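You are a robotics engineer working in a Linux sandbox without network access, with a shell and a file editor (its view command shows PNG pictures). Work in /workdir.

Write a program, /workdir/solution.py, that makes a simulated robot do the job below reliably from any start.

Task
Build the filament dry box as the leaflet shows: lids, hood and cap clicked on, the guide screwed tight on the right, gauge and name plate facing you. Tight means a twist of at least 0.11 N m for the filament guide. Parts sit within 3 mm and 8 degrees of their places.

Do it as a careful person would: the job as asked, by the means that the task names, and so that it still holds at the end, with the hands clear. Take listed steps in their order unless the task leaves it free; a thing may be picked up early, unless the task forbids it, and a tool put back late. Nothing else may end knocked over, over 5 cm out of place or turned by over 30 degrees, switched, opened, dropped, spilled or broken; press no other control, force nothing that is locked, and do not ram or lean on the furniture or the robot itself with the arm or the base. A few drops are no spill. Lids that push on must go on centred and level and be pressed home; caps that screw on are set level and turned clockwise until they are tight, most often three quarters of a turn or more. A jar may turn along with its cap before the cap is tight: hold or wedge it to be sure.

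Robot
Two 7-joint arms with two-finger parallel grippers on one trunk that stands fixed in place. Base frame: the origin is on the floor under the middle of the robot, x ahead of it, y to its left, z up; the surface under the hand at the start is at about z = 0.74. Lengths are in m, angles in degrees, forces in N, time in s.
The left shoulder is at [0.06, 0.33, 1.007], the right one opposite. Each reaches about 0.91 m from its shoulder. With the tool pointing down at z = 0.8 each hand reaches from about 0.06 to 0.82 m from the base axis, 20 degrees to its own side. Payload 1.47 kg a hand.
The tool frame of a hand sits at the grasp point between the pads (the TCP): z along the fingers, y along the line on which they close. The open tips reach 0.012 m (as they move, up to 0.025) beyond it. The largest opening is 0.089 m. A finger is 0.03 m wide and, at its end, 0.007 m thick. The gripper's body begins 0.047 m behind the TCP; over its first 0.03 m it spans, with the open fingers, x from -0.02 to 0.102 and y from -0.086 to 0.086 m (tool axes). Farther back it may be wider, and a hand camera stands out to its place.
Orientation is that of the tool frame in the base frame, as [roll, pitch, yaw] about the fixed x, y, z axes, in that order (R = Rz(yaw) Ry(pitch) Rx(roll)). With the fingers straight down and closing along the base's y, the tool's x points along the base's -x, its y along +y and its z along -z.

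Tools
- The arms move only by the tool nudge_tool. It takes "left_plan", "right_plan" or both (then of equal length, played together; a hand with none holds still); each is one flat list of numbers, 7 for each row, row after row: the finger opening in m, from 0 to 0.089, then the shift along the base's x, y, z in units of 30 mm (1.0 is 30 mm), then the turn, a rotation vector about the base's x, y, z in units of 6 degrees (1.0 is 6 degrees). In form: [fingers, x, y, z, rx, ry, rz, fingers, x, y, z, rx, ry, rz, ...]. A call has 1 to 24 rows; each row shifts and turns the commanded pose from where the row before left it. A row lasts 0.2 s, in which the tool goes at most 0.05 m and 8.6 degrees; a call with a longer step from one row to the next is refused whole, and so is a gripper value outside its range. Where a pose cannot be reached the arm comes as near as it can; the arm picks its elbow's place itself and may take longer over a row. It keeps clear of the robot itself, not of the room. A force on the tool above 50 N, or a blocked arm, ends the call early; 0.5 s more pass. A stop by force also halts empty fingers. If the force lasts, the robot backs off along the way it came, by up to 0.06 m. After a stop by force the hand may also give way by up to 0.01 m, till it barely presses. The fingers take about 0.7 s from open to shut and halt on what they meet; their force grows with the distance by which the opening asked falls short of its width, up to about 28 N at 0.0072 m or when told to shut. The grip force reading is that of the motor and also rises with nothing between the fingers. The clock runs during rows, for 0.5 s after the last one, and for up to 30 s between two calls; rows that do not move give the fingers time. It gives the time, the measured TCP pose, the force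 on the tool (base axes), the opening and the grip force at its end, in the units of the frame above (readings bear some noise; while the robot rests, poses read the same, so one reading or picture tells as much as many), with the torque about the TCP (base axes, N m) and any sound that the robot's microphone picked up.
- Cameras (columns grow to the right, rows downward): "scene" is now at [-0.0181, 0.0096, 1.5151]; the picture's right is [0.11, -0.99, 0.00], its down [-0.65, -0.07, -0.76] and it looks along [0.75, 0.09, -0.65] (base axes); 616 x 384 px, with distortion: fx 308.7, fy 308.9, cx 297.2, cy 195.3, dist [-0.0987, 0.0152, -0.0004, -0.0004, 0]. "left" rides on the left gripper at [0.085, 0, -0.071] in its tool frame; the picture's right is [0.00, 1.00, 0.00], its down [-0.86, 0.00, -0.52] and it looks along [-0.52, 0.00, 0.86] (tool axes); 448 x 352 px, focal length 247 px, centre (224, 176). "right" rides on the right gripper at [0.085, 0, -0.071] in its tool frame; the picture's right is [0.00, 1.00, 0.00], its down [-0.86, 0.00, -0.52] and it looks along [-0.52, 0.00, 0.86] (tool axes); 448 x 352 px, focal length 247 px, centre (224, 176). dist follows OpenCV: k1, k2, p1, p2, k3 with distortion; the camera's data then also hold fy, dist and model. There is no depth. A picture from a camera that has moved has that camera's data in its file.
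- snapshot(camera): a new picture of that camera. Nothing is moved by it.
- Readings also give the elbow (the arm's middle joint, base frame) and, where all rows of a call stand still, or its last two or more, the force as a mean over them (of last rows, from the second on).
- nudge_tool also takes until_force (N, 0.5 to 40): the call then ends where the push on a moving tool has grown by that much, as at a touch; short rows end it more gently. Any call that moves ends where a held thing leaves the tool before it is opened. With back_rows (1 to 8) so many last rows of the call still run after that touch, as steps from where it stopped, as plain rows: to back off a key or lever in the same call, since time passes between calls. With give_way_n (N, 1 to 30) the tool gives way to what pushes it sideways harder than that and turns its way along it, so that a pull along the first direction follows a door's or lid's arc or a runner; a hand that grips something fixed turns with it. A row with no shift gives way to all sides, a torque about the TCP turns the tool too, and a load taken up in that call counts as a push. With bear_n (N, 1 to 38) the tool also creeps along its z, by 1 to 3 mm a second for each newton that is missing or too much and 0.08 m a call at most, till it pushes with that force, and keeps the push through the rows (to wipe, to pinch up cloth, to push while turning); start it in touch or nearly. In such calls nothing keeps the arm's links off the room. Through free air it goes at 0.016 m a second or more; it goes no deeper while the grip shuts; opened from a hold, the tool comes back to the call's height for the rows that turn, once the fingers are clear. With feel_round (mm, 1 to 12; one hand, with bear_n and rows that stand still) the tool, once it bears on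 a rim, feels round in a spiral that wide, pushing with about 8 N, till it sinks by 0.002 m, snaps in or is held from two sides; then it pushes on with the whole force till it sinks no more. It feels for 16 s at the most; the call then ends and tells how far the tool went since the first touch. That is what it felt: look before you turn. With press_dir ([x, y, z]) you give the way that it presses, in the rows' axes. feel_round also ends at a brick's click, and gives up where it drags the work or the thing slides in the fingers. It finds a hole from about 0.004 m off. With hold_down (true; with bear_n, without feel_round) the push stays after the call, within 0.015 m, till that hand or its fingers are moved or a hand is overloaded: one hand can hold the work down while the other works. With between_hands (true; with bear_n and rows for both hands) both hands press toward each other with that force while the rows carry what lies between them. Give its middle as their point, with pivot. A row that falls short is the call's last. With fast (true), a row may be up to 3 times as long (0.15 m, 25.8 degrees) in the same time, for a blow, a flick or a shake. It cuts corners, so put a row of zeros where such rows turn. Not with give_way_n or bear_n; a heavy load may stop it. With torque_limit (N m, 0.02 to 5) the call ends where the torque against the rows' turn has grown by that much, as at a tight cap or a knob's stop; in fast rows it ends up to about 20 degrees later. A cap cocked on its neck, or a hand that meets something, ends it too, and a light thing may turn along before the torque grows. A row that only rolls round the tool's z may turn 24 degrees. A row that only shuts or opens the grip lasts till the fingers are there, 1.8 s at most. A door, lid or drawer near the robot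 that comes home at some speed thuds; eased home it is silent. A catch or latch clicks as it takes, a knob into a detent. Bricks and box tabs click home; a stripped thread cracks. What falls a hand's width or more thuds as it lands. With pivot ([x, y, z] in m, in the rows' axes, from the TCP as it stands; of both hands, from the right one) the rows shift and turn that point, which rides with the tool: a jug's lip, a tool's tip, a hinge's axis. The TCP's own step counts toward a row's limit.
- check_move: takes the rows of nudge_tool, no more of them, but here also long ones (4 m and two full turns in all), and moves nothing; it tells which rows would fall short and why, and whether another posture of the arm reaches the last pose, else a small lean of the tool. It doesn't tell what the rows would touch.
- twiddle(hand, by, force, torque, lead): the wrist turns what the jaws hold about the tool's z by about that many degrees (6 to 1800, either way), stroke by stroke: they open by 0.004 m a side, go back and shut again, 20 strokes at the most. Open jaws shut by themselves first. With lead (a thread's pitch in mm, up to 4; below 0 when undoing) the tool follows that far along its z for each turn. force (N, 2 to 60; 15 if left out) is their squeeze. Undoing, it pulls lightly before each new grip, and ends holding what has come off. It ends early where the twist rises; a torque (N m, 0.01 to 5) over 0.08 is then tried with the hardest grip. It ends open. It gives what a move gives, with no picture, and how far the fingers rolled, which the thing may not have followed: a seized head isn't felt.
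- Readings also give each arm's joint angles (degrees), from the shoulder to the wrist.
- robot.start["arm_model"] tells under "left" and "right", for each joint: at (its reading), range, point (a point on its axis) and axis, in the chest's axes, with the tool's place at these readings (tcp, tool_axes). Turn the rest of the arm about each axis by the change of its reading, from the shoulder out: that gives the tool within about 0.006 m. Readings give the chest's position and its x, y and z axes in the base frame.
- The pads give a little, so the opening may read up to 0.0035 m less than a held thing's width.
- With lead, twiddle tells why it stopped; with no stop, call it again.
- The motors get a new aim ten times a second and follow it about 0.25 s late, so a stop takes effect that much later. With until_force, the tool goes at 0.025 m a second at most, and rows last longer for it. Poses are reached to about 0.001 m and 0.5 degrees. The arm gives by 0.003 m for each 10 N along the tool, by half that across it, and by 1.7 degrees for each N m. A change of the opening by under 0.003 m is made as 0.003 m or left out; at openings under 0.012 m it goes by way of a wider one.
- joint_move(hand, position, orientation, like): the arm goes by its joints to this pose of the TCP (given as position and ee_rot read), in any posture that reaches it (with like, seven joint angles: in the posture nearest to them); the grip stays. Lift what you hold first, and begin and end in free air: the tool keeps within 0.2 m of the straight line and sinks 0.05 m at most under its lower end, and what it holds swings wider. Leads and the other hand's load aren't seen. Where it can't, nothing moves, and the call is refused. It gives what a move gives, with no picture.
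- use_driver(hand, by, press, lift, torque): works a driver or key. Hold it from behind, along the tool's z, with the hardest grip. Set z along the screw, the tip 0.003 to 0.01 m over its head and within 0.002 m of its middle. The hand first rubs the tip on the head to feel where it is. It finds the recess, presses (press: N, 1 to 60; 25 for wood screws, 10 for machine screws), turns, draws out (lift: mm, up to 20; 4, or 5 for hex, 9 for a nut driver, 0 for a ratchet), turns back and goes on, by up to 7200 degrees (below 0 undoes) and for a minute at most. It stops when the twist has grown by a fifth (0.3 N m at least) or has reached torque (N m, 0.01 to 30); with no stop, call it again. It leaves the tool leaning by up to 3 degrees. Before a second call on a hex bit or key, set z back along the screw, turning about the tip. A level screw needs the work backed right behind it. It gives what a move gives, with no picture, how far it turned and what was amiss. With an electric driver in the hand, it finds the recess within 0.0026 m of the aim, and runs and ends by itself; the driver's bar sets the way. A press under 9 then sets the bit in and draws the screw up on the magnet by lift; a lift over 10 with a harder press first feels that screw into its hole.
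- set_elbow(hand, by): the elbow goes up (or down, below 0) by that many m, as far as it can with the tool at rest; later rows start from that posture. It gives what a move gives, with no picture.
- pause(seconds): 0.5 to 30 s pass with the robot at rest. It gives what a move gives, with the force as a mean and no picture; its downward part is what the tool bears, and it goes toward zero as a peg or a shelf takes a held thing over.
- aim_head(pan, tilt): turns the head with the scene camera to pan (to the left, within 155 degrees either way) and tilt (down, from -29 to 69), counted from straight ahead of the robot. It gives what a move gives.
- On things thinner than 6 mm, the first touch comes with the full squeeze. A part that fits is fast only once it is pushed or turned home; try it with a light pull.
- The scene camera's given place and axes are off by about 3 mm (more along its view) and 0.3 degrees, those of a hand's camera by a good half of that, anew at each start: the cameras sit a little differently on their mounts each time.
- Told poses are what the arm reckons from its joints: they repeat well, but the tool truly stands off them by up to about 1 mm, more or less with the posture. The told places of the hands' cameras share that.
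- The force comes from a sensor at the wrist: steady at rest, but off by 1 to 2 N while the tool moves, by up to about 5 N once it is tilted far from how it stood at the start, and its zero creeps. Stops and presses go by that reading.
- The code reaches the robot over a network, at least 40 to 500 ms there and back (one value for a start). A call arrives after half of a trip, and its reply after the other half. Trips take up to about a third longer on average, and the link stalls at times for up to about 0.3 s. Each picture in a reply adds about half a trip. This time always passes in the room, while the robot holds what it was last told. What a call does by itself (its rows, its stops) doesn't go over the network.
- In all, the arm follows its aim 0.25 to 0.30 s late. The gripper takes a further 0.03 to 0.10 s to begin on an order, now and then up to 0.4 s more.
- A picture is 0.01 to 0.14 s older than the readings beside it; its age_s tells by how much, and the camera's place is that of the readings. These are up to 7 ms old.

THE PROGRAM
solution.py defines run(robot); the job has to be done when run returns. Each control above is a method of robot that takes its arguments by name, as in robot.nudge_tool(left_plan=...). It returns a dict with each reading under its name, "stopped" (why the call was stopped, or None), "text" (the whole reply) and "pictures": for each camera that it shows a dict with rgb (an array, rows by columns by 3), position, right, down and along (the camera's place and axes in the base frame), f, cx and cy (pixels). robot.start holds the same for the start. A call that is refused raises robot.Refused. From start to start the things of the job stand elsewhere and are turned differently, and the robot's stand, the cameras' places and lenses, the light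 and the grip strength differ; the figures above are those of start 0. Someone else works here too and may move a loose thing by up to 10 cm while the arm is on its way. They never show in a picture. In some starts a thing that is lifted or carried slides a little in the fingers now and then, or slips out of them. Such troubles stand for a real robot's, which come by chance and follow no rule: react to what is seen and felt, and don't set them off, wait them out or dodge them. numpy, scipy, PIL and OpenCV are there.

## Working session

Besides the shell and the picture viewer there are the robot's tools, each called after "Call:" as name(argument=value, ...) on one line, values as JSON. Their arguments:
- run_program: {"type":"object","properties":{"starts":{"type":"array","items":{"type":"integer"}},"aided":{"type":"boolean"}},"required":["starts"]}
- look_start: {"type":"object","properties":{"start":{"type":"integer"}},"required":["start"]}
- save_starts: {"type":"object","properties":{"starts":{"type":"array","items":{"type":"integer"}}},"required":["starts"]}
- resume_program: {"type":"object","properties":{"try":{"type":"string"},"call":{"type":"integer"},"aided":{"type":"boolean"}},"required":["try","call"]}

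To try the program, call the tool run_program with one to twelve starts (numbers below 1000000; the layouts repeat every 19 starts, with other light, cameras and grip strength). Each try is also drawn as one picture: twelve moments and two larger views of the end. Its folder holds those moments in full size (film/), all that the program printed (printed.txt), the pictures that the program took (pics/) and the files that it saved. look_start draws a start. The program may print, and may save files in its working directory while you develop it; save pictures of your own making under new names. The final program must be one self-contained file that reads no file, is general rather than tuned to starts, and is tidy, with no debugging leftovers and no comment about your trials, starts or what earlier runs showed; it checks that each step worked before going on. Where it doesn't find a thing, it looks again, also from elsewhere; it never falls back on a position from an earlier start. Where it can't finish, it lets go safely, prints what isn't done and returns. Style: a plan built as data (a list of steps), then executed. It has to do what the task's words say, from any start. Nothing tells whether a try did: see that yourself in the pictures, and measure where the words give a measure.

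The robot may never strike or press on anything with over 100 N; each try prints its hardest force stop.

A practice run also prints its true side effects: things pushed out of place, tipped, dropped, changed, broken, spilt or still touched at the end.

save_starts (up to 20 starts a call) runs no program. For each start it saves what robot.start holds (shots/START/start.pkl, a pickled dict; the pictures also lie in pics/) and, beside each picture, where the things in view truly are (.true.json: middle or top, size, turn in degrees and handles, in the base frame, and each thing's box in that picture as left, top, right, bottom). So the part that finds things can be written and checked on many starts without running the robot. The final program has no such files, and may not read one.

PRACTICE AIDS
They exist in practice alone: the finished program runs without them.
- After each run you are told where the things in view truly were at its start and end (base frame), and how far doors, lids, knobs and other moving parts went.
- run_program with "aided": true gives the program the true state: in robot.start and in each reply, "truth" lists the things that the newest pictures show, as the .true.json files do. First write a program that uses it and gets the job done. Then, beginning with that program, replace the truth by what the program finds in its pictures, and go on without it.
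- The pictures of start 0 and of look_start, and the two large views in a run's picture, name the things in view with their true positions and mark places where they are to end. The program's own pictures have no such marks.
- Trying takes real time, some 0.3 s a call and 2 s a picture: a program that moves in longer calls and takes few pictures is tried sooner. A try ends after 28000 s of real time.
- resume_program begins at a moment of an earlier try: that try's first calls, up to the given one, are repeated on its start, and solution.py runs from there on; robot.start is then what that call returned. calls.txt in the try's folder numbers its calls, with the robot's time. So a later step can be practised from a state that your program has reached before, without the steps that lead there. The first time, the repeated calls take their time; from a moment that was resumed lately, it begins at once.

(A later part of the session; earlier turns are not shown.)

```bash
cd /workdir; cat src/f_plan.py src/g_arm.py src/k_main.py
```

```text
# ---------------------------------------------------------------- planning

Hold = collections.namedtuple("Hold", "hand grasp tool q cost")
Access = collections.namedtuple("Access", "hold opening way")
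Transfer = collections.namedtuple("Transfer", "pick place goal")
HOVER = 0.065
AT_EASE = 0.03
PICK_MARGINS = (0.012, 0.007, 0.004, 0.0025)
PLACE_MARGINS = (0.006, 0.003, 0.0018)
POSTURES = ((0, 20, 0, 90, 0, 50, 0), (10, 50, -15, 90, -130, 60, 0), (-10, 50, 15, 90, 130, 60, 0))


def crowded(points, room, bodies):
    """Whether any of the points comes nearer to a body than its room allows."""
    low, high = points.min(axis=0), points.max(axis=0)
    room = np.broadcast_to(room, len(points))
    for shape, T in bodies:
        centre, reach = apply(T, shape.middle), shape.radius + room.max()
        if (centre + reach > low).all() and (centre - reach < high).all():
            near = np.linalg.norm(points - centre, axis=1) < reach
            if near.any() and (shape.clearance(T, points[near]) < room[near]).any():
                return True
    return False


def hand_hits(tool, gap, bodies, extra=0.0):
    points, room = hand_points(round(gap, 4))
    points = apply(tool, points)
    return bool((points[:, 2] - room - extra < TABLE).any()) or crowded(points, room + extra, bodies)


def between(A, B, share, long_way=False):
    """A pose on the way from A to B: a turn about the vertical, a tilt and a straight shift."""
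    R = B[:3, :3] @ A[:3, :3].T
    yaw = np.degrees(np.arctan2(R[1, 0] - R[0, 1], R[0, 0] + R[1, 1]))
    tilt = twist_between(turn(Z, yaw) @ A, B)
    yaw -= 360 * np.sign(yaw) * long_way
    tilt = turn(Z, -yaw)[:3, :3] @ tilt
    return frame(A[:3, 3] + share * (B[:3, 3] - A[:3, 3]), (turn(Z, share * yaw) @ turn(tilt, share) @ A)[:3, :3])


def pair_cost(pair):
    a, b = pair
    return a.cost + b.cost + np.abs(a.q - b.q).max() / 300


def pairs(picks, places):
    """Holds at two places with the same hand and grasp, cheapest first."""
    return sorted(((a, b) for a in picks for b in places if a.hand == b.hand and a.grasp is b.grasp), key=pair_cost)


class Planner:
    """Chooses hands, grasps and paths that the arms can reach and that touch nothing.

    A `whim` above zero shifts the costs about, so that a failed step is not tried the same way again.
    """

    def __init__(self, start):
        self.arms = {hand: Kinematics(start, hand) for hand in HANDS}
        self.whim = 0.0

    def postures(self, hand, tools):
        """The easiest posture for each tool pose and its cost, which is infinite out of reach."""
        arm = self.arms[hand]
        best, cost = np.zeros((len(tools), 7)), np.full(len(tools), np.inf)
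        out = tools[:, :3, 3] - 0.247 * tools[:, :3, 2] - arm.shoulder
        near = np.linalg.norm(out, axis=1) < 0.72
        level = tools[:, 2, 2] > -0.75
        for rest in POSTURES:
            some = np.flatnonzero(near & (level | (rest is POSTURES[0])))
            if len(some):
                q, ease = arm.postures(tools[some], rest)
                slack = np.minimum(q - arm.low, arm.high - q).min(axis=1)
                price = 0.04 / np.maximum(ease, 1e-9) + 4 / slack + np.abs(q[:, [2, 4, 6]]).sum(axis=1) / 500
                better = (ease > AT_EASE) & (price < cost[some]) & ~self.too_low(hand, q)
                best[some[better]], cost[some[better]] = q[better], price[better]
        return best, cost + self.whim * (1 + np.sin(40 * self.whim + 2 * arm.side + tools[:, :3, :3].sum(axis=(1, 2)) * 5))

    def too_low(self, hand, q):
        centres, radii = self.arms[hand].balls(q)
        return (centres[..., 2] - radii < TABLE + 0.005).any(axis=1)

    def arm_hits(self, hand, q, bodies):
        centres, radii = self.arms[hand].balls(q)
        return self.too_low(hand, q)[0] or crowded(centres[0], radii, bodies)

    def track(self, hand, q, tools, bodies, least=0.01):
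        """The last posture if the arm can follow these poses from q with the `least` ease, else None."""
        for tool in tools:
            found, ease = self.arms[hand].solve(tool[None], q[None], rounds=5)
            if ease[0] < least or np.abs(found[0] - q).max() > 45 or self.arm_hits(hand, found, bodies):
                return None
            q = found[0]
        return q

    def holds(self, kind, poses, grasps):
        """For each pose of a part, the grasps within reach, cheapest first."""
        found, options = [[] for _ in poses], []
        for grasp, S in itertools.product(grasps, kind.turns):
            tools = np.array(poses) @ S @ grasp.T
            lowest = (tools[:, 2, :3] @ hand_points(round(grasp.width, 4))[0].T).min(axis=1) + tools[:, 2, 3]
            options += [(i, grasp, tools[i]) for i in np.flatnonzero((lowest > TABLE) & (tools[:, 2, 2] < 0.05))]
        for hand in HANDS if options else ():
            for (i, grasp, tool), q, cost in zip(options, *self.postures(hand, np.array([o[2] for o in options]))):
                if np.isfinite(cost):
                    found[i].append(Hold(hand, grasp, tool, q, cost + grasp.cost / 2))
        return [sorted(holds, key=lambda hold: hold.cost) for holds in found]

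    def access(self, hold, body, bodies, margins):
        """The widest opening and a direction in which the empty hand comes to this hold or leaves it."""
        width, tool = hold.grasp.width, hold.tool
        if hand_hits(tool, width + 0.0025, bodies + [body]) or self.arm_hits(hold.hand, hold.q, bodies + [body]):
            return None
        for margin, way in itertools.product(margins, (-tool[:3, 2], Z)):
            opening = min(OPEN, width + 2 * margin)
            path = [frame(way * d) @ tool for d in np.linspace(0, HOVER, 7)]
            if (not any(hand_hits(T, opening, bodies + [body]) for T in path)
                    and self.track(hold.hand, hold.q, path[3::3], bodies, AT_EASE) is not None):
                return Access(hold, opening, way)
        return None

    def carry(self, hand, q, start, goal, kind, grip, width, bodies):
        """Tool poses that carry a part, low over all in the way, from one tool pose to above another.

        `grip` is the part's frame in the tool's.
        """
        middle = grip @ frame(kind.shape.middle)
        A, B = start @ middle, goal @ middle
        for long_way in (False, True):
            angle = np.linalg.norm(twist_between(A, B))
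            if long_way and angle < 100:
                break
            count = int(max(distance(A, B) / 0.02, abs(360 * long_way - angle) / 8)) + 2
            line_of = [between(A, B, share, long_way) for share in np.linspace(0, 1, count)]
            heights = []
            for T in line_of:
                tool = frame((0, 0, min(A[2, 3], B[2, 3]) - T[2, 3])) @ T @ inverse(middle)
                for lift in np.arange(0, 0.35, 0.008):
                    raised = shift(z=lift) @ tool
                    points = apply(raised @ grip, kind.points)
                    if not (points[:, 2].min() < TABLE + 0.012 or crowded(points, 0.010, bodies)
                            or hand_hits(raised, width, bodies, 0.008)):
                        break
                heights.append(min(A[2, 3], B[2, 3]) + lift)
            heights[0], heights[-1] = max(heights[0], A[2, 3] + 0.012), max(heights[-1], B[2, 3] + 0.012)
            heights = np.minimum(np.maximum.accumulate(heights), np.maximum.accumulate(heights[::-1])[::-1])
            last = heights[-1]
            heights = ndimage.maximum_filter1d(heights, 3)
            path = [shift(z=z - T[2, 3]) @ T @ inverse(middle) for z, T in zip(np.r_[heights, last], line_of + [B])]
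            if self.track(hand, q, [between(start, path[0], 0.5)] + path + [goal], bodies) is not None:
                return path
        return None

    def transfer(self, kind, start, goal, picks, places, bodies, tries=12):
        """The cheapest pair of holds that takes a part from `start` to `goal` in one grasp."""
        known = {}

        def access(hold, T, margins):
            if id(hold) not in known:
                known[id(hold)] = self.access(hold, (kind.shape, T), bodies, margins)
            return known[id(hold)]

        for a, b in pairs(picks, places):
            place = access(b, goal, PLACE_MARGINS)
            pick = place and access(a, start, PICK_MARGINS)
            if pick:
                grip = inverse(a.grasp.T)
                if self.carry(a.hand, a.q, a.tool, b.tool, kind, grip, a.grasp.width, bodies) is not None:
                    return Transfer(pick, place, goal)
                tries -= 1
                if tries == 0:
                    break
        return None

    def route(self, kind, start, goal, bodies, spots=None):
        """The first transfer on the way to the goal, which may lead by one of the free `spots`."""
        picks, places = self.holds(kind, [start, goal], kind.grasps)
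        direct = self.transfer(kind, start, goal, picks, places, bodies)
        if direct or spots is None:
            return direct
        picks = self.usable(picks, (kind.shape, start), bodies, PICK_MARGINS)
        places = self.usable(places, (kind.shape, goal), bodies, PLACE_MARGINS)
        if not picks or not places:
            return None
        grasps = list({id(hold.grasp): hold.grasp for hold in picks + places}.values())
        options = [(pairs(picks, holds)[:1] + pairs(holds, places)[:1], spot, holds)
                   for spot, holds in zip(spots, self.holds(kind, spots, grasps))]
        options = [(sum(map(pair_cost, legs)) + 2 * distance(start, spot), spot, holds)
                   for legs, spot, holds in options if len(legs) == 2]
        for _, spot, holds in sorted(options, key=lambda option: option[0])[:40]:
            first = self.transfer(kind, start, spot, picks, holds, bodies, 2)
            if first and self.transfer(kind, spot, goal, holds, places, bodies, 3):
                return first
        return None

    def usable(self, holds, body, bodies, margins):
        """The best hold of each grasp and hand that can be come at."""
        found = {}
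        for hold in holds:
            key = hold.hand, id(hold.grasp)
            if key not in found and len(found) < 8 and self.access(hold, body, bodies, margins):
                found[key] = hold
        return list(found.values())

    def haul(self, kind, start, goal, bodies, spots, fits):
        """A slide over the table to a place from which there is a route to the goal."""
        centre = apply(start, kind.shape.middle)
        moves = [(shift(x, y) @ about(centre, Z, a) @ start, 4 * np.hypot(x, y) + abs(a) / 150)
                 for x in np.arange(-0.18, 0.01, 0.03) for y in np.arange(-0.12, 0.13, 0.04) for a in range(-90, 91, 18)]
        moves = [(T, effort) for T, effort in moves if fits(T)]
        poses = [T for T, _ in moves]
        picks = self.usable(self.holds(kind, [start], kind.hauls)[0], (kind.shape, start), bodies, PICK_MARGINS[:2])
        options = [(pair_cost(pair) + later[0].cost * 2 + effort, T, pair)
                   for (T, effort), holds, later in zip(moves, self.holds(kind, poses, kind.hauls),
                                                       self.holds(kind, poses, kind.grasps))
                   for pair in pairs(picks, holds)[:1] if later] if picks and moves else []
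        for _, T, (a, b) in sorted(options, key=lambda option: option[0])[:150]:
            path = [between(start, T, share) for share in np.linspace(0, 1, 10)]
            tools = [P @ a.grasp.T for P in path]
            place = self.access(b, (kind.shape, T), bodies, PICK_MARGINS[:2])
            if (place and not any(crowded(apply(P, kind.points), 0.004, bodies) for P in path[1:])
                    and not any(hand_hits(tool, a.grasp.width, bodies) for tool in tools)
                    and self.track(a.hand, a.q, tools, bodies) is not None and self.route(kind, T, goal, bodies, spots)):
                return Transfer(self.access(a, (kind.shape, start), bodies, PICK_MARGINS), place, T)
        return None

# ---------------------------------------------------------------- the arms

class Arm:
    """One arm with its fingers and camera. Both arms share `state`, the robot's last readings."""

    def __init__(self, robot, hand, state, shoulder):
        self.robot, self.hand, self.state, self.shoulder = robot, hand, state, shoulder
        self.opening = OPEN
        self.told_mount = inverse(self.pose) @ View(robot.start["pictures"][hand]).T
        self.mount, self.table = MOUNT, None
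        self.snaps = 0

    def reading(self, name):
        return np.array(self.state[f"{self.hand}_{name}"], float)

    @property
    def pose(self):
        return frame(self.reading("position"), Rotation.from_euler("xyz", self.reading("ee_rot"), degrees=True).as_matrix())

    @property
    def q(self):
        return self.reading("joint angles")

    @property
    def gap(self):
        return float(self.reading("finger_gap"))

    def call(self, control, **arguments):
        try:
            reply = getattr(self.robot, control)(**arguments)
        except self.robot.Refused as refusal:
            raise Trouble(f"the {self.hand} arm refused a move: {refusal}") from refusal
        self.state.update(reply)
        self.snaps += "snap" in str(reply.get("heard")) or "click" in str(reply.get("heard"))
        return reply["stopped"]

    def nudge(self, steps, **options):
        """Plays rows of (shift, turn). True if they ended at the touch or twist that `options` ask for."""
        rows = [float(v) for move, spin in steps for v in (self.opening, *np.divide(move, 0.03), *np.divide(spin, 6))]
        stopped = self.call("nudge_tool", **{f"{self.hand}_plan": rows}, **options)
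        if stopped and "as much as was asked" not in stopped:
            raise Trouble(f"the {self.hand} arm was {stopped}")
        return bool(stopped)

    def follow(self, poses, stride=0.03, rest=2, **options):
        steps = []
        for A, B in zip([self.pose] + list(poses), poses):
            move, spin = B[:3, 3] - A[:3, 3], twist_between(A, B)
            count = int(max(np.linalg.norm(move) / stride, np.linalg.norm(spin) / 7)) + 1
            steps += [(move / count, spin / count)] * count
        steps += [STILL] * rest
        return any(self.nudge(steps[k:k + 24], **options) for k in range(0, len(steps), 24))

    def settle(self, pose):
        """Goes to a pose near by and works off what is left of the way."""
        for _ in range(2):
            self.follow([pose], 0.015)
            if distance(self.pose, pose) < 0.0008:
                return
        if distance(self.pose, pose) > 0.003:
            raise Trouble(f"the {self.hand} arm falls short")

    def jump(self, pose, q):
        euler = Rotation.from_matrix(pose[:3, :3]).as_euler("xyz", degrees=True)
        stopped = self.call("joint_move", hand=self.hand, position=pose[:3, 3].tolist(),
                            orientation=euler.tolist(), like=np.round(q, 1).tolist())
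        if stopped:
            raise Trouble(f"the {self.hand} arm was {stopped}")

    def fingers(self, opening):
        self.opening = float(np.clip(opening, 0, OPEN))
        self.nudge([STILL] * 2)

    def holds(self, width):
        return width - 0.005 < self.gap < width + 0.003 and self.reading("finger_force") > 8

    def look(self):
        view = View(self.robot.snapshot(camera=self.hand)["pictures"][self.hand])
        tool = view.T @ inverse(self.told_mount)
        return view.moved(tool @ self.mount, [(finger_shape(self.gap), tool)])

    def calibrate(self, views):
        """Finds where the camera sits from the finger tips in its views, and gives those views corrected."""
        fit = Fitter([view.moved(MOUNT) for view in views], finger_outline(self.gap), frame(),
                     [slide(axis, 0.005) for axis in MOUNT[:3, :3].T]).best()
        before, self.mount, self.table = self.mount, inverse(fit.T) @ MOUNT, table_colour(views)
        return [view.moved(view.T @ inverse(before) @ self.mount, view.blockers) for view in views]

    def load(self):
        """The force and torque on the tool at rest."""
        self.call("pause", seconds=0.5)
        return self.reading("force"), self.reading("torque")

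    def lower(self, depth):
        """Sets a held thing down by about `depth`, wiggling it where it catches. Gives the way left."""
        zero, floor, force = self.load()[0], self.pose[2, 3] - depth, np.zeros(3)
        for radius in (0.0007, 0.0012, 0.0018, 0.0018, None):
            if force[2] < 1.5:
                self.follow([shift(z=floor - 0.004 - self.pose[2, 3]) @ self.pose], 0.003, until_force=2.5)
                force = self.load()[0] - zero
            if self.pose[2, 3] - floor < 0.0018 or radius is None:
                break
            ring = radius * np.array([(0, 0, 0)] + [Y, -X, -Y, X, Y, -X, -Y] + [(0, 0, 0)])
            sway = np.outer((0, 1, 1, -1, -1, 1, -1, 0, 0), Z)
            lean = 0.0003 * force * [1, 1, 0] - 0.001 * (3.5 - force[2]) * Z
            self.nudge([(lean, 0 * Z), *zip(np.diff(ring, axis=0), np.diff(sway, axis=0))] + [STILL] * 3)
            force = self.reading("force") - zero
        return self.pose[2, 3] - floor

    def press(self, depth, limit):
        """Goes down by `depth`, or until it bears `limit` newtons or something snaps, and eases off again.

        Under load the arm bends away from its shoulder; each step makes up for that and yields sideways.
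        """
        zero, snaps, floor = self.load()[0], self.snaps, self.pose[2, 3] - depth
        if not self.follow([shift(z=-depth) @ self.pose], 0.003, until_force=3):
            return
        touch, total = self.pose, np.zeros(3)
        inward = unit((self.shoulder - touch[:3, 3]) * [1, 1, 0])
        force = self.load()[0] - zero
        while force[2] < limit and self.pose[2, 3] > floor and self.snaps == snaps:
            down = np.clip((limit - force[2]) / 1200, 0.001, 0.004)
            move = 0.0003 * force * [1, 1, 0] + down * (0.25 * inward * (force[2] > 2) - Z)
            self.nudge([(move, 0 * Z)] + [STILL] * 3)
            total, force = total + move, self.reading("force") - zero
        self.nudge([((self.pose[:3, 3] - touch[:3, 3] - total) / 3, 0 * Z)] * 3 + [STILL] * 2)

    def swing(self, centre, angle, aside=(0, 0, 0)):
        """Turns the hand about the vertical through `centre`."""
        count = int(abs(angle) / 5) + 1
        points = [apply(about(centre, Z, a), self.pose[:3, 3]) for a in np.linspace(0, angle, count + 1)]
        self.nudge([(move + np.divide(aside, count), Z * angle / count) for move in np.diff(points, axis=0)] + [STILL] * 3)

    def twist(self, centre):
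        """The torque on the tool about the vertical through `centre`."""
        return (self.reading("torque") + np.cross(self.pose[:3, 3] - centre, self.reading("force")))[2]

    def tighten(self, centre, angle, width):
        """Grips a screw-on part and turns it clockwise by up to `angle`, yielding sideways. True if it is tight."""
        free_force, free_twist = self.load()[0], self.twist(centre)
        self.fingers(width - 0.012)
        if not self.holds(width):
            raise Trouble("the grip for screwing failed")
        twists = [0.0] * 4
        while angle > 0 and twists[-1] < 2.7 * TIGHT and np.mean(twists[-4:]) < 2 * TIGHT:
            step = min(angle, 9.0 if max(twists[-2:]) < TIGHT else 2.5)
            self.swing(centre, -step, 0.00012 * (self.reading("force") - free_force))
            twists.append(self.twist(centre) - free_twist)
            angle -= step
        print('  twists', np.round(np.array(twists[4:]) * 100).astype(int))
        return twists[-1] >= 2.7 * TIGHT or np.mean(twists[-4:]) >= 2 * TIGHT


STILL = (np.zeros(3), np.zeros(3))
TIGHT = 0.11


# ---------------------------------------------------------------- the plan

Step = collections.namedtuple("Step", "action kind seat")
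PATIENCE = 8

PLAN = [
    *(Step("place", ROLLER, (0, y, 27)) for y in (34, -34)),
    *(Step("place", POT, (x, y, 10)) for x, y in RINGS),
    *(Step(action, LID, (x, y, 43.3)) for x, y in RINGS for action in ("place", "click")),
    Step("place", GAUGE, (-26, -75, 10)),
    Step("place", PLATE, (-65.8, 0, 9.5)),
    Step("place", SPOOL, (0, 0, 87)),
    *(Step(action, HOOD, (0, 0, 10)) for action in ("place", "click")),
    *(Step(action, GUIDE, (0, -71.8, 162.3)) for action in ("place", "screw")),
    *(Step(action, CAP, (0, -71.8, 183.9)) for action in ("place", "click")),
]


def run(robot):
    for step in Job(robot).carry_out(PLAN):
        print(f"not done: {step.action} the {step.kind.name}")
```

```bash
cd /workdir; cat dev/aid.py dev/world.py dev/lib.py dev/summ.py dev/show.sh dev/res.sh dev/build.sh
```

```text
# ================================================================ development aids
import pickle,time,sys,traceback,base64
np.set_printoptions(precision=1,suppress=True,linewidth=200)
LOG=dict(n=0,last=[],t=0,all=[],h='left'); KINDS_BY={k.name:k for k,_ in INVENTORY}; VERBOSE=True
def bright(im,g=0.6): return (255*(np.clip(im,0,255)/255.)**g).astype(np.uint8)
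def overlay(view,items,pad=12,others=(),g=0.6,size=300):
    pts=[view.project(apply(T,o.points)) for o,T in ((Outline(view,shape,T,others),T) for shape,T in items) if len(o.points)]
    uv=np.vstack(pts) if pts else np.array([[0,0],[447,351]])
    a=np.maximum(uv.min(0)-pad,0).astype(int); b=np.minimum(uv.max(0)+pad,view.rgb.shape[1::-1]).astype(int); zoom=size/max(b-a)
    im=cv2.resize(bright(view.rgb[a[1]:b[1],a[0]:b[0],::-1],g),None,fx=zoom,fy=zoom,interpolation=cv2.INTER_CUBIC)
    for u in (uv-a+0.5)*zoom-0.5: cv2.circle(im,(int(u[0]*16),int(u[1]*16)),11,(255,0,255),-1,cv2.LINE_AA,4)
    return im
class Spy:
    def __init__(s,r): s._r=r; s.start=r.start; s.Refused=r.Refused; LOG['last']=r.start.get('truth',[])
    def __getattr__(s,name):
        def f(**k):
            LOG['n']+=1; r=getattr(s._r,name)(**k)
            if name=='snapshot': LOG['last']=r.get('truth',[]); LOG['all']=(LOG['all']+[LOG['last']])[-11:]; return r
            h=k.get('hand') or ('left' if 'left_plan' in k else 'right' if 'right_plan' in k else None); LOG['t']=r['time_s']
            st=('STOP' if 'as much as was asked' in r['stopped'] else '!!'+r['stopped'][:200]) if r['stopped'] else ''
            if h: LOG['h']=h
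            h=LOG.get('h','left')
            print(f"   #{LOG['n']} {name[:5]} {h[0]} t{r['time_s']:.0f} p",np.array(r[h+'_position'])*1000,'F',r[h+'_force'],'M',r[h+'_torque'],'g',r[h+'_finger_gap'],r[h+'_finger_force'],st,'HEARD '+str(r['heard']) if 'heard' in r else '','q',np.round(r[h+'_joint angles']).astype(int))
            return r
        return f
def off(kind,T,truth=None):
    c=[(np.linalg.norm(t['centre']-apply(T,kind.shape.middle)),i,t) for i,t in enumerate(truth or LOG['last']) if NAMES.get(t['name'])==kind.name]
    if not c: return ''
    t=min(c)[2]; K,U=true_pose(t)
    return f"err {(apply(T,kind.shape.middle)-t['centre'])*1000} tilt {t['tilt']}"+('' if kind.axis is Z else f" yaw {wrap(heading(T[:3,1])-heading(U[:3,1]),180 if kind.axis is X or kind is RACK else 360):.1f}")
def pack(v): return dict(rgb=np.clip(np.rint(v.rgb),0,255).astype(np.uint8),T=v.T,K=v.K,dist=v.dist,fingers=[(max(s.T[1,3]-s.half[1] for s in sh.solids[::4])*2,T) for sh,T in v.blockers])
def world(job): return [(t.kind.name,t.T,t.seat,t.fast,t.faced) for t in job.things]
def note(self,what,thing,*a):
    n=LOG['n']; k=thing.kind
    if what in('locate','held'):
        view,T,score,share,like=a[:5]; ref=a[5] if len(a)>5 else thing.T
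        print(f" #{n} {what} {k.name} moved",(T[:3,3]-ref[:3,3])*1000,twist_between(ref,T),f"s{score:.2f}/{share:.2f} L{like:.2f}",off(k,T))
        cv2.imwrite(f'{n:03d}_{what}_{k.name[:4]}.jpg',overlay(view,[(k.shape,T)],others=self.bodies(thing) if what=='locate' else ()))
        if SAVE: pickle.dump(dict(view=pack(view),pose=T,ref=ref,truth=LOG['last'],things=world(self),i=self.things.index(thing),table=self.arms[LOG['h']].table),open(f'{n:03d}_{what}_{k.name[:4]}.pkl','wb'))
    elif what=='plan':
        r=a[0]; h=r.pick.hold; print(f" #{n} plan {k.name} {h.hand[0]}{[x is h.grasp for x in list(k.grasps)+list(k.hauls)].index(True)} lean {angle_between(h.tool[:3,2],-Z):.0f} open {r.pick.opening:.3f}/{r.place.opening:.3f} q",h.q.round().astype(int),'to',r.goal[:3,3]*1000)
    elif what=='down': print(f" #{n} down {k.name} tool-goal",(a[0].pose[:3,3]-a[1][:3,3])*1000,'in foot',(inverse(self.foot.T)@thing.T)[:3,3]*1000)
    elif what=='found': print(f" #{n} found {k.name} m{a[0]:.2f}",thing.centre*1000,f'tilt {angle_between(thing.T[:3,2],Z):.0f}',off(k,thing.T,sum(LOG['all'],[])))
    elif what=='face': cv2.imwrite(f'{n:03d}_face_{k.name[:4]}.png',np.clip(a[0][...,::-1],0,255).astype(np.uint8)); print(f" #{n} face {k.name}",*a[1:])
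    elif what=='step':
        self.arms['left'].load(); print('==',thing.action,k.name,LOG['n'],LOG['t'],f'cpu {time.process_time():.0f}'); save_state(self)
    else: print(f" #{n}",what,k.name,*a)
Bench.note=note; SAVE=True
_stock=Bench.take_stock
def take_stock(self,sights):
    pickle.dump(dict(views=[pack(s.view) for s in sights],tables=[self.arms['left' if s.view.eye[1]>0 else 'right'].table for s in sights[:-1]],truth=sum(LOG['all'],[]),things=world(self)),open(f'survey_{LOG["n"]:03d}.pkl','wb'))
    _stock(self,sights)
Bench.take_stock=take_stock
def save_state(job):
    st={a:b for a,b in job.robot.start.items() if a!='truth'}; st['pictures']={c:{**p,'rgb':p['rgb'][:4,:4]} for c,p in st['pictures'].items()}
    g=job.ground; fx=[T for sh,T in job.fixtures if sh is SPOOL_HOLDER]
    import zlib; open(f'state_{LOG["n"]:03d}.pkl','wb').write(zlib.compress(pickle.dumps(dict(start=st,n=LOG['n'],things=world(job),fx=fx,ground=g.__dict__,surveys=job.surveys,arms={h:(a.mount,a.opening,a.table) for h,a in job.arms.items()}))))
def restore(blob,robot=None):
    import zlib,types; d=pickle.loads(zlib.decompress(blob)); robot=robot or types.SimpleNamespace(start={}); now=robot.start; robot.start=d['start']; LOG['n']=globals().get('STATE_N',d['n'])
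    job=Job(robot); job.arms['left'].state.update(now); job.surveys=d['surveys']
    for n,T,*r in d['things']: t=Thing(KINDS_BY[n],T); t.seat,t.fast,t.faced=r; job.things.append(t)
    job.ground=Ground.__new__(Ground); job.ground.__dict__.update(d['ground']); job.fixtures=[(SPOOL_HOLDER,T) for T in d['fx']]+[(job.ground,frame())]
    for h,(m,o,t) in d['arms'].items(): job.arms[h].mount,job.arms[h].opening,job.arms[h].table=m,o,t
    return job
def main(job):
    left=job.carry_out(PLAN); print('LEFT',[(s.action,s.kind.name) for s in left]); print('LEFT',len(left),file=sys.__stdout__)
def run(robot):
    out=sys.stdout; sys.stdout=open('log.txt','w',buffering=1); robot=Spy(robot)
    try:
        if 'STATE' in globals():
            job=restore(base64.b64decode(STATE),robot)
            if not globals().get('RESURVEY'): job.survey=lambda:job.__dict__.pop('survey')
        else: job=Job(robot)
        main(job)
    except Exception: traceback.print_exc(file=sys.stdout); print(traceback.format_exc()[-300:],file=out)
    finally: sys.stdout=out
NAMES={'dry box foot':'foot','spool roller':'roller','silica gel pot':'pot','gel pot lid':'lid','humidity gauge':'gauge','name plate':'name plate','sample spool':'spool','clear hood':'hood','filament guide':'guide','dust cap':'cap','roller holder':'roller rack'}
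def true_pose(t):
    K={k.name:k for k in (FOOT,ROLLER,POT,LID,GAUGE,PLATE,SPOOL,HOOD,GUIDE,CAP,RACK)}.get(NAMES.get(t['name']))
    if K is None: return None,None
    R=turn(Z,t['yaw']+90)
    if K is HOOD and t['tilt']>45: R=R@turn(Y,-90)
    if K.axis is Z: R=frame()
    T=frame(t['centre'])@R@frame(-K.shape.middle)
    if K not in (ROLLER,SPOOL):
        low=apply(T,K.shape.corners)[:,2].min()
        if abs(low-TABLE)<0.004: T[2,3]+=TABLE-low
    return K,T
import glob,pickle,json,sys,time
sys.path.insert(0,'/workdir/dev')
for _f in sorted(glob.glob('/workdir/src/*.py')): exec(compile(open(_f).read(),_f,'exec'))
from sheet import sheet
from cam import start,truth
np.set_printoptions(precision=2,suppress=True,linewidth=170)
def bright(im,g=0.6): return (255*(np.clip(im,0,255)/255.)**g).astype(np.uint8)
def tool_of(r,h): return frame(r[h+'_position'],Rotation.from_euler('xyz',r[h+'_ee_rot'],degrees=True).as_matrix())
def overlay(view,items,zoom=4,pad=12,others=(),g=0.6,size=None):
    pts=[]
    for shape,T in items:
        o=Outline(view,shape,T,others)
        if len(o.points): pts.append(view.project(apply(T,o.points)))
    uv=np.vstack(pts) if pts else np.array([[0,0],[447,351]])
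    a=np.maximum(uv.min(0)-pad,0).astype(int); b=np.minimum(uv.max(0)+pad,view.rgb.shape[1::-1]).astype(int)
    if size: zoom=size/max(b-a)
    im=cv2.resize(bright(view.rgb[a[1]:b[1],a[0]:b[0],::-1],g),None,fx=zoom,fy=zoom,interpolation=cv2.INTER_CUBIC)
    for u in (uv-a+0.5)*zoom-0.5: cv2.circle(im,(int(u[0]*16),int(u[1]*16)),14,(255,0,255),-1,cv2.LINE_AA,4)
    return im
def calib_dims(build,p0,obs,free=None,sig=1.5,rounds=(2,1.5,1,1,0.8,0.8),verbose=True):
    """obs: list of [view,T,freedoms,others(,arg)]; fits dims p (mm) and each pose."""
    names=list(p0); p=dict(p0); free=free or names
    tot=[np.zeros(len(o[2])) for o in obs]; T0=[o[1] for o in obs]
    for width in rounds:
        nd=len(free); N=nd+sum(len(o[2]) for o in obs); H=np.zeros((N,N)); g=np.zeros(N); k=nd; stats=[]
        for i,o in enumerate(obs):
            v,T,fr,oth=o[:4]; arg=o[4:]; sh=build(p,*arg); moves=[f(apply(T0[i],sh.middle)) for f in fr]
            T=T0[i]
            for m,u in zip(moves,tot[i]): T=m(u)@T
            o[1]=T
            O=Outline(v,sh,T,oth); idx=list(range(nd))+list(range(k,k+len(fr)))
            H[range(k,k+len(fr)),range(k,k+len(fr))]+=4; g[k:k+len(fr)]-=4*tot[i]; k+=len(fr)
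            if len(O.points)<8: continue
            L=Profile(O,T,5); A=sh.edges(T,v.eye,2.5*np.linalg.norm(apply(T,sh.middle)-v.eye)/v.K[0,0])[0]; L.keep=~sh.hides(T,v.eye,A,-.0002)&v.shows(A,oth)
            off,w=L.nearest_edge(width); w=w/(1+(off/(0.7*width))**2)**2
            step=2.5*np.linalg.norm(apply(T,sh.middle)-v.eye)/v.K[0,0]; cols=[]
            for n in free:
                for e in (1e-3,-1e-3):
                    P=build({**p,n:p[n]+e},*arg).edges(T,v.eye,step)[0]
                    if len(P)==len(L.keep): break
                cols.append(((v.project(P[L.keep])-L.uv)*L.normal).sum(1)/e)
            J=np.c_[np.array(cols).T,L.slopes(moves)] if moves else np.array(cols).T
            H[np.ix_(idx,idx)]+=J.T@(J*w[:,None]); g[idx]+=J.T@(w*off); stats.append(np.sqrt((w*off**2).sum()/w.sum()))
        H[range(nd),range(nd)]+=1/sig**2; g[:nd]-=np.array([p[n]-p0[n] for n in free])/sig**2
        d=np.linalg.solve(H,g); k=nd
        for n,x in zip(free,d): p[n]+=x
        for i,o in enumerate(obs): tot[i]+=d[k:k+len(o[2])]; k+=len(o[2])
    if verbose: print({n:round(float(p[n]),2) for n in names},'rms',np.mean(stats).round(2))
    return p,tot
MOUNT0=frame((0.085,0,-0.071),np.array([[0,1,0],[-0.85535,0,-0.51805],[-0.51805,0,0.85535]]).T)
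def tip0(gap):
    y=0.035465-(0.0889-gap)/2
    return 0.012+np.sqrt(0.055**2-y*y)-0.042039
exec(open('/workdir/dev/world.py').read())
def unpack(d):
    v=View.__new__(View); v.rgb=d['rgb'].astype(np.float32); v.T,v.K,v.dist=d['T'],d['K'],d['dist']; v.blockers=[(finger_shape(g),T) for g,T in d['fingers']]; return v
import sys,re,glob,os
for d in sorted(glob.glob(f'/workdir/runs/{sys.argv[1]}*')):
    if not os.path.exists(d+'/log.txt'): continue
    L=open(d+'/log.txt').read().split('\n'); out=[]; step=''; n=0; t=0; snaps=0; tw=''
    for l in L:
        m=re.match(r'\s+#(\d+)',l)
        if m: n=int(m[1])
        m=re.search(r' t(\d+) p ',l)
        if m: t=m[1]
        if l.startswith('=='): step=' '.join(l.split()[1:3])
        if 'HEARD' in l:
            h=l.split('HEARD')[1].split(' q ')[0].strip()
            if 'snap' in h and step.startswith('click'): snaps+=1
            else: out.append(f'#{n} [{step}] heard {h}')
        if '!!' in l: out.append(f'#{n} [{step}] '+l.split('!!')[1].split(' q ')[0][:90])
        if 'looking again' in l: out.append(f'#{n} [{step}] '+l.split(';')[0][:100])
        if l.startswith('LEFT') and l!='LEFT []': out.append(l[:60])
        if 'Error' in l or 'Traceback' in l: out.append(l[:150])
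        if 'twists' in l: tw=l
        m=re.match(r' #\d+ (held|locate|found) (.*?) (moved|m0).*err \[(.*?)\] tilt (\d+)(?: yaw (\S+))?',l)
        if m:
            e=[float(x) for x in m[4].split()]; lim=6 if m[1]=='found' else 3.6
            s=re.search(r's(\d\.\d+)/',l)
            if (max(map(abs,e))>lim and (not s or float(s[1])>.2)) or (m[6] and abs(float(m[6]))>4 and not(m[1]!='held' and abs(float(m[6]))>172 and m[2][0] in 'gnf')): out.append('ERR'+re.sub(r'\s+',' ',l)[:125])
        m=re.match(r' #\d+ held (.*?) moved \[(.*?)\] \[(.*?)\]',l)
        if m and (max(abs(float(x)) for x in m[2].split())>3 or max(abs(float(x)) for x in m[3].split())>3): out.append('SLID'+re.sub(r'\s+',' ',l)[:125])
    faces=[re.search(r' (\S+)$',l)[1][:4] for l in L if ' face ' in l]
    s=int(d.split('start')[1])
    print(f"{os.path.basename(d)} L{s%19} calls {n} t {t} snaps {snaps} faces {faces} tw",' '.join(tw.replace(']','').split()[-6:]))
    for o in out[:int(os.environ.get('N',14))]: print('    ',o)
#!/bin/bash
# show.sh run [pattern]: compact log
grep -v '^   #' /workdir/runs/$1/log.txt | grep -v ' plan \| found ' | sed 's/  */ /g;s/\[ /[/g' | cut -c1-${W:-130}
#!/bin/bash
# res.sh main state.pkl
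cd /workdir; dev/build.sh $1; echo "STATE='$(base64 -w0 $2)'" >> solution.py
#!/bin/bash
cd /workdir
if [ -n "$1" ]; then cat src/*.py dev/world.py dev/aid.py "$@" > solution.py; else cat src/*.py > solution.py; fi
python3 -m py_compile solution.py && wc -l solution.py
```

```bash
cd /workdir; python3 dev/summ.py 024 | cut -c1-170; cat src/b_kin.py | head -30; ls runs/024_start39 | head -50 | tr '\n' ' '
```

```text
024_start39 L1 calls 249 t 535 snaps 0 faces [] tw 
     #56 [place roller] stopped in row 16 (right hand): the held thing left the tool; the commanded pose is now th
     #56 [place roller] the right arm was stopped in row 16 (right hand): the held thing left the tool
     ERR #85 found roller m0.37 [ 815. -132. 762.5] tilt 0 err [ 4. 2. -13.5] tilt 74 yaw -0.4
     #86 [place roller] no way to bring the roller to its place
     ERR #113 found roller m0.33 [ 815.6 -134.5 762.5] tilt 0 err [ 4.6 -0.5 -13.5] tilt 74 yaw 0.8
     #114 [place roller] no way to bring the roller to its place
     ERR #141 found roller m0.32 [ 817.6 -133.9 762.5] tilt 0 err [ 6.6 0.1 -13.5] tilt 74 yaw 1.0
     #142 [place roller] no way to bring the roller to its place
     ERR #167 found roller m0.38 [ 814.7 -132. 762.5] tilt 0 err [ 3.7 2. -13.5] tilt 74 yaw -1.2
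     #168 [place roller] no way to bring the roller to its place
     ERR #194 found roller m0.34 [ 815.9 -134.4 762.5] tilt 0 err [ 4.9 -0.4 -13.5] tilt 74 yaw 4.5
     #195 [place roller] no way to bring the roller to its place
     ERR #222 found roller m0.33 [ 817.7 -133.6 762.5] tilt 0 err [ 6.7 0.4 -13.5] tilt 74 yaw 2.5
     #223 [place roller] no way to bring the roller to its place
024_start40 L2 calls 523 t 951 snaps 3 faces ['0.11', '0.14'] tw 
     #77 [place pot] stopped in row 15 (left hand): the held thing left the tool; the commanded pose is now the
     #77 [place pot] the left arm was stopped in row 15 (left hand): the held thing left the tool
     #152 [place pot] the pot is not where it was
     ERR #194 held pot moved [-0.4 0.1 4.1] [-0. 8.5 -0. ] s0.49/0.89 L0.41 err [ 3.6 -0.4 4.6] tilt 1
     SLID #194 held pot moved [-0.4 0.1 4.1] [-0. 8.5 -0. ] s0.49/0.89 L0.41 err [ 3.6 -0.4 4.6] tilt 1
     SLID #196 held pot moved [ 0.2 0.9 -3.2] [-0.2 -8.5 -0.2] s0.76/0.84 L0.52 err [-0.3 0.6 1. ] tilt 9
     #373 [place spool] the spool slipped out
     ERR #404 found spool m0.33 [714.5 35.5 806. ] tilt 0 err [-14.5 -0.5 4. ] tilt 177 yaw -5.5
     ERR #408 locate spool moved [10.4 1.3 -5.7] [ 0. 0. -6.9] s0.31/0.90 L0.46 err [-4.1 0.8 -1.7] tilt 177 yaw -12.4
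     ERR #411 locate spool moved [ 1.2 4.1 -0.1] [0. 0. 1.2] s0.16/0.79 L0.24 err [-82.9 13.9 28.1] tilt 170 yaw -21.2
     #411 [place spool] the spool is not where it was
     ERR #440 found spool m0.39 [811. 27.2 762. ] tilt 90 err [ 2. 0.2 -10. ] tilt 170 yaw -19.0
     ERR #440 found roller rack m0.43 [828.5 148.4 751.5] tilt 0 err [273.5 62.4 0.5] tilt 0 yaw 53.2
     #441 [place spool] no way to bring the spool to its place
024_start41 L3 calls 260 t 527 snaps 0 faces [] tw 
     ERR #67 locate roller moved [1.4 0.1 4. ] [ 0. 0. -0.4] s0.74/0.99 L0.68 err [1.2 0.4 3.7] tilt 90 yaw -0.6
     #67 [place roller] the roller does not sit right
     #97 [place roller] no way to bring the roller to its place
     #125 [place roller] no way to bring the roller to its place
     #153 [place roller] no way to bring the roller to its place
     #179 [place roller] no way to bring the roller to its place
     #206 [place roller] no way to bring the roller to its place
     #234 [place roller] no way to bring the roller to its place
     #260 [place roller] no way to bring the roller to its place
     LEFT [('place', 'roller'), ('place', 'pot'), ('place', 'pot'
024_start43 L5 calls 382 t 746 snaps 1 faces [] tw 
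     SLID #58 held roller moved [ 0.7 -0.8 3.1] [ 0.1 1.4 -0.7] s0.64/0.60 L0.56 err [ 1.5 -1.5 -0.3] tilt 90 yaw -0.1
     #188 [place lid] the lid does not sit right
     ERR #217 found lid m0.25 [696.4 6. 745.4] tilt 0 err [ 14.4 -17. -45.6] tilt 0
     #218 [place lid] no way to bring the lid to its place
     ERR #245 found lid m0.28 [698.4 19.2 745.4] tilt 0 err [ 16.4 -3.8 -45.6] tilt 0
     #246 [place lid] no way to bring the lid to its place
     ERR #273 found lid m0.21 [701.6 11.8 745.4] tilt 0 err [ 19.6 -11.2 -45.6] tilt 0
     #274 [place lid] no way to bring the lid to its place
     ERR #299 found lid m0.21 [698.7 51.8 745.4] tilt 0 err [ 16.7 28.8 -45.6] tilt 0
     #300 [place lid] no way to bring the lid to its place
     ERR #327 found lid m0.27 [701.2 15.4 745.4] tilt 0 err [ 19.2 -7.6 -45.6] tilt 0
     #328 [place lid] no way to bring the lid to its place
     ERR #355 found lid m0.22 [698.3 16.2 745.4] tilt 0 err [ 16.3 -6.8 -45.6] tilt 0
     ERR #355 found gauge m0.44 [519.2 -43. 756. ] tilt 0 err [0.2 1. 0. ] tilt 0 yaw 171.0
024_start44 L6 calls 634 t 1229 snaps 5 faces ['0.10', '0.16'] tw 0 10 13 17 15 36
     SLID #319 held hood moved [-0.2 3.1 0.6] [-0.1 -0. -0.1] s0.66/0.21 L0.38 err [ 0.3 2.4 -2.2] tilt 0 yaw -0.2
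024_start47 L9 calls 220 t 551 snaps 0 faces [] tw 
     ERR #29 found roller m0.53 [486.1 7.2 754. ] tilt 0 err [ 0.1 1.2 -9. ] tilt 90 yaw 0.5
     ERR #29 found roller m0.53 [488.9 -64.1 754. ] tilt 0 err [-1.1 -0.1 -9. ] tilt 90 yaw 0.7
     #30 [place roller] no way to bring the roller to its place
     ERR #55 found roller m0.50 [485.2 7.2 754. ] tilt 0 err [-0.8 1.2 -9. ] tilt 90 yaw -0.1
     #56 [place roller] no way to bring the roller to its place
     ERR #83 found roller m0.52 [484.2 7.5 754. ] tilt 0 err [-1.8 1.5 -9. ] tilt 90 yaw 1.2
     ERR #83 found roller m0.52 [488.4 -64.6 754. ] tilt 0 err [-1.6 -0.6 -9. ] tilt 90 yaw 0.3
     #84 [place roller] no way to bring the roller to its place
     ERR #111 found roller m0.54 [485.4 7.4 754. ] tilt 0 err [-0.6 1.4 -9. ] tilt 90 yaw -1.5
     ERR #111 found roller m0.50 [488.5 -64.1 754. ] tilt 0 err [-1.5 -0.1 -9. ] tilt 90 yaw 0.1
     #112 [place roller] no way to bring the roller to its place
     ERR #137 found roller m0.50 [485.4 7.2 754. ] tilt 0 err [-0.6 1.2 -9. ] tilt 90 yaw -1.3
     #138 [place roller] no way to bring the roller to its place
     ERR #165 found roller m0.53 [488.4 -64.9 754. ] tilt 0 err [-1.6 -0.9 -9. ] tilt 90 yaw -0.9

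# ---------------------------------------------------------------- arm kinematics

class Kinematics:
    """Forward and inverse kinematics of one arm, for many postures at once (degrees)."""

    STIFF = np.array([0.0, 0.04, 0.4, 0.0, 0.2, 0.0, 0.02])
    STRAIGHT_ELBOW = 22.0

    def __init__(self, start, hand):
        model = start["arm_model"][hand]
        chest = frame(start["chest position"], np.array(start["chest axes"]).T)
        self.zero = np.array(model["at"], float)
        self.low, self.high = np.array(model["range"], float).T
        self.low[3] = self.STRAIGHT_ELBOW
        self.points = apply(chest, model["point"])
        self.axes = unit(np.array(model["axis"]) @ chest[:3, :3].T)
        self.tool = chest @ frame(model["tcp"], Rotation.from_matrix(np.array(model["tool_axes"]).T).as_matrix())
        self.shoulder = self.points[0]
        self.side = np.sign(self.shoulder[1])
        self.cross = np.array([np.cross(np.eye(3), a) for a in self.axes])

    def forward(self, q):
        """Tool frames, and each joint's point and axis."""
        q = np.atleast_2d(q)
        n = len(q)
        angle = np.radians(q - self.zero)
        R, t = np.tile(np.eye(3), (n, 1, 1)), np.zeros((n, 3))
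        points, axes = np.empty((n, 7, 3)), np.empty((n, 7, 3))
        for j, K in enumerate(self.cross):
033_locate_roll.jpg 033_locate_roll.pkl 036_locate_roll.jpg 036_locate_roll.pkl 040_held_roll.jpg 040_held_roll.pkl 040_locate_foot.jpg 040_locate_foot.pkl 047_locate_foot.jpg 047_locate_foot.pkl 047_locate_roll.jpg 047_locate_roll.pkl 050_locate_roll.jpg 050_locate_roll.pkl 053_locate_roll.jpg 053_locate_roll.pkl calls.txt film film.png log.txt pics printed.txt solution.py state_030.pkl state_048.pkl state_086.pkl state_114.pkl state_142.pkl state_168.pkl state_195.pkl state_223.pkl state_249.pkl survey_029.pkl survey_085.pkl survey_113.pkl survey_141.pkl survey_167.pkl survey_194.pkl survey_222.pkl survey_248.pkl 
```

```bash
cd /workdir; grep -n -B12 -A6 'left the tool' runs/024_start39/log.txt | sed 's/  */ /g' | cut -c1-260
```

```text
59- #47 result roller [ 0.3 34.1 29.9]
60- #48 pause r t106 p [775.3 -65.8 839.7] F [0.0, -0.1, -0.3] M [0.02, -0.02, 0.01] g 0.0316 0.1 q [27 52 -8 71 -7 34 29]
61-== place roller 48 106.3 cpu 28
62- #48 plan roller r4 lean 26 open 0.044/0.032 q [ 41 44 -13 96 -12 18 41] to [ 811.7 -134.1 767.7]
63- #49 nudge r t109 p [633.9 -5.4 837.3] F [0.0, -0.2, -0.5] M [0.03, -0.03, 0.01] g 0.0888 0.2 q [ 44 33 -14 104 -15 22 43]
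64- #50 locate roller moved [ 2.1 -0.4 -1.2] [0. 0. 0.6] s0.64/0.91 L0.67 err [ 2.4 -0.1 -1.7] tilt 90 yaw 0.7
65- #50 plan roller r4 lean 26 open 0.044/0.032 q [ 41 44 -13 96 -12 18 40] to [ 811.7 -134.1 767.7]
66- #51 nudge r t111 p [635.4 -4.8 835.4] F [0.2, -0.1, -0.2] M [0.01, 0.02, 0.01] g 0.0435 0.1 q [ 42 33 -13 103 -14 22 42]
67- #52 nudge r t115 p [660.8 -3.7 780.9] F [0.0, -0.2, -0.1] M [0.02, -0.01, 0.01] g 0.0435 0.1 q [ 40 43 -12 97 -13 18 41]
68- #53 locate roller moved [-0.5 -0.3 0.5] [ 0. 0. -0.4] s0.66/0.92 L0.64 err [ 2. -0.4 -1.2] tilt 90 yaw 0.3
69- #54 nudge r t117 p [663.7 -3.9 777.8] F [0.0, 0.0, -0.3] M [-0.01, -0.02, 0.0] g 0.0435 0.0 q [ 40 44 -12 96 -13 18 41]
70- #55 nudge r t118 p [663.8 -4. 778.1] F [0.1, -0.3, 0.3] M [-0.02, -0.05, -0.02] g 0.0197 27.5 q [ 40 44 -12 96 -13 18 41]
71: #56 nudge r t122 p [ 803.8 -134.4 817.4] F [-0.1, 0.1, -0.2] M [-0.02, -0.03, -0.01] g 0.0076 0.1 !!stopped in row 16 (right hand): the held thing left the tool; the commanded pose is now the measured one q [19 54 -5 70 -7 31 22]
72:the right arm was stopped in row 16 (right hand): the held thing left the tool; the commanded pose is now the measured one; looking again
73- #57 nudge r t123 p [ 803.7 -134.2 817.3] F [-0.1, 0.2, -0.2] M [-0.04, -0.03, -0.02] g 0.0197 0.1 q [19 54 -5 70 -7 31 22]
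74- #58 nudge r t126 p [ 775.6 -133.7 875.1] F [0.0, 0.1, -0.1] M [-0.01, 0.0, -0.01] g 0.0197 0.0 q [21 43 -6 80 -7 32 23]
75- #59 nudge r t127 p [ 774.8 -134.3 1022. ] F [-0.2, -0.1, -0.1] M [0.01, -0.06, 0.01] g 0.0197 0.0 q [20 36 -5 66 -6 52 19]
76- #60 joint r t130 p [ 381. -500.2 1070.1] F [-0.1, -0.4, -0.2] M [0.05, -0.02, 0.0] g 0.0197 0.0 q [-27 -30 -3 130 4 71 -31]
77- #61 nudge l t133 p [ 583.5 559.1 1039.7] F [-0.5, -0.3, -0.1] M [0.05, -0.07, 0.04] g 0.0888 0.0 q [-21 -1 -6 116 22 38 -42]
78- #63 nudge l t136 p [ 764. 460.1 1039.7] F [-0.4, -0.2, 0.3] M [0.04, -0.03, 0.03] g 0.0888 0.1 q [-10 26 -2 82 11 42 -18]
```

```bash
cd /workdir; grep -n -B3 -A2 'left the tool\|slipped out' runs/024_start40/log.txt | sed 's/  */ /g' | cut -c1-230; sed -n '/#36[0-9] /p;/#37[0-3] /p' runs/024_start40/log.txt | sed 's/  */ /g' | cut -c1-200; cat runs/024_start40/printed.txt | tail -30 | cut -c1-300; ls runs/024_start40/film
```

```text
96- #74 locate pot moved [0. 0.1 0.1] [0. 0. 0.] s0.79/1.00 L0.56 err [ 0.5 0.5 -0. ] tilt 0
97- #75 nudge l t154 p [709.6 365. 784.5] F [0.4, -0.3, 0.5] M [0.04, 0.05, 0.01] g 0.0541 0.2 q [-4 39 1 98 1 28 -5]
98- #76 nudge l t155 p [709.6 365. 784.4] F [0.4, -0.1, 0.4] M [0.03, 0.04, 0.0] g 0.0296 27.6 q [-4 39 1 98 1 28 -5]
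99: #77 nudge l t159 p [727.5 129.7 816.4] F [0.5, 0.3, 0.2] M [-0.04, 0.08, -0.02] g 0.0179 0.0 !!stopped in row 15 (left hand): the held thing left the tool; the commanded pose is now the measured one q [14 44 3 84 -4 38 5]
100:the left arm was stopped in row 15 (left hand): the held thing left the tool; the commanded pose is now the measured one; looking again
101- #78 nudge l t160 p [727.5 129.6 816.5] F [0.5, 0.3, 0.5] M [-0.04, 0.09, -0.02] g 0.0299 0.0 q [14 44 3 84 -4 38 5]
102- #79 nudge l t163 p [711.1 134.5 879.5] F [0.6, 0.0, 0.2] M [0.0, 0.09, 0.0] g 0.0299 0.0 q [14 35 4 87 -4 43 4]
--
468- #371 nudge l t677 p [815.7 208.3 832.3] F [1.2, 1.6, -0.2] M [-0.17, 0.07, -0.25] g 0.0681 0.1 q [-1 55 0 73 82 46 64]
469- #372 nudge l t678 p [815.7 208.5 832.4] F [1.2, 1.8, -0.1] M [-0.17, -0.01, -0.25] g 0.0439 27.6 q [-1 55 0 73 82 46 64]
470- #373 nudge l t682 p [719.4 99.5 897.6] F [6.1, 5.2, 23.7] M [-0.34, -1.0, 0.0] g 0.0476 27.9 q [ 2 48 3 74 65 69 60]
471:the spool slipped out; looking again
472- #374 nudge l t683 p [710.5 97.1 872.2] F [1.4, 1.8, -0.5] M [-0.2, 0.11, -0.2] g 0.0595 0.1 q [ 2 50 3 74 64 70 62]
473- #375 nudge l t686 p [710.4 153.4 905.1] F [1.0, 1.8, -0.8] M [-0.25, 0.07, -0.13] g 0.0595 0.1 q [-3 47 1 74 62 76 62]
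 #360 nudge l t659 p [638.9 50.6 785.3] F [0.3, 0.8, -0.2] M [-0.15, 0.03, -0.04] g 0.0619 0.0 q [ 56 44 -32 98 26 32 13]
 #361 nudge l t661 p [621.5 50.4 848.5] F [0.2, 1.2, 0.0] M [-0.19, 0.02, -0.05] g 0.0619 0.1 q [ 61 35 -37 102 21 37 16]
 #362 locate foot moved [0.1 0.1 0.1] [ 0. 0. -0.1] s0.63/0.52 L0.56 err [-0. 0.9 0.1] tilt 0 yaw -0.3
 #362 locate name plate moved [0.3 0.1 0.8] [0. 0. 0.2] s0.87/0.74 L0.68 err [0.5 0.3 0.7] tilt 0 yaw -0.1
 #362 result name plate [-65.5 0.1 10.3]
 #363 pause l t663 p [621.5 50.4 848.3] F [0.3, 1.3, 0.0] M [-0.2, 0.04, -0.06] g 0.0619 0.1 q [ 60 35 -37 102 21 37 16]
 #363 plan spool l0 lean 60 open 0.068/0.056 q [ 1 55 -1 73 84 47 65] to [710. 50.9 827.4]
 #364 nudge l t665 p [621.2 50.6 979.7] F [-0.1, 0.9, 0.0] M [-0.16, -0.01, -0.04] g 0.0619 0.0 q [ 64 26 -44 93 13 54 19]
 #365 joint l t667 p [784.3 256.7 980.2] F [0.7, 2.2, -0.7] M [-0.25, -0.01, -0.24] g 0.0619 0.1 q [-2 35 -4 83 75 54 75]
 #366 nudge l t669 p [783.5 256.1 865.3] F [0.6, 1.7, 0.0] M [-0.16, 0.03, -0.2] g 0.0889 0.1 q [-4 45 -1 84 82 50 62]
 #367 locate spool moved [ 0.1 -1.8 -0.5] [ 0. 0. -0.1] s0.76/0.75 L0.58 err [-0.5 -0.7 -0.5] tilt 90 yaw -0.4
 #367 plan spool l0 lean 60 open 0.068/0.056 q [ 1 55 -1 73 84 47 65] to [710. 50.9 827.4]
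 #368 nudge l t671 p [784.9 254.2 864.6] F [1.0, 1.7, -0.1] M [-0.16, 0.07, -0.25] g 0.0681 0.0 q [-4 45 -1 84 82 50 62]
 #369 nudge l t675 p [814.4 211.7 834.7] F [0.8, 2.0, -0.1] M [-0.17, 0.06, -0.24] g 0.0681 0.1 q [-1 54 0 74 82 47 64]
 #370 locate spool moved [-0.2 0.4 0.3] [ 0. 0. -0.1] s0.81/0.71 L0.58 err [-0.7 -0.3 -0.2] tilt 90 yaw -0.4
 #371 nudge l t677 p [815.7 208.3 832.3] F [1.2, 1.6, -0.2] M [-0.17, 0.07, -0.25] g 0.0681 0.1 q [-1 55 0 73 82 46 64]
 #372 nudge l t678 p [815.7 208.5 832.4] F [1.2, 1.8, -0.1] M [-0.17, -0.01, -0.25] g 0.0439 27.6 q [-1 55 0 73 82 46 64]
 #373 nudge l t682 p [719.4 99.5 897.6] F [6.1, 5.2, 23.7] M [-0.34, -1.0, 0.0] g 0.0476 27.9 q [ 2 48 3 74 65 69 60]
LEFT 7
00_0s.png
01_39s.png
02_97s.png
03_143s.png
04_203s.png
05_290s.png
06_397s.png
07_547s.png
08_729s.png
09_836s.png
10_893s.png
11_951s.png
```

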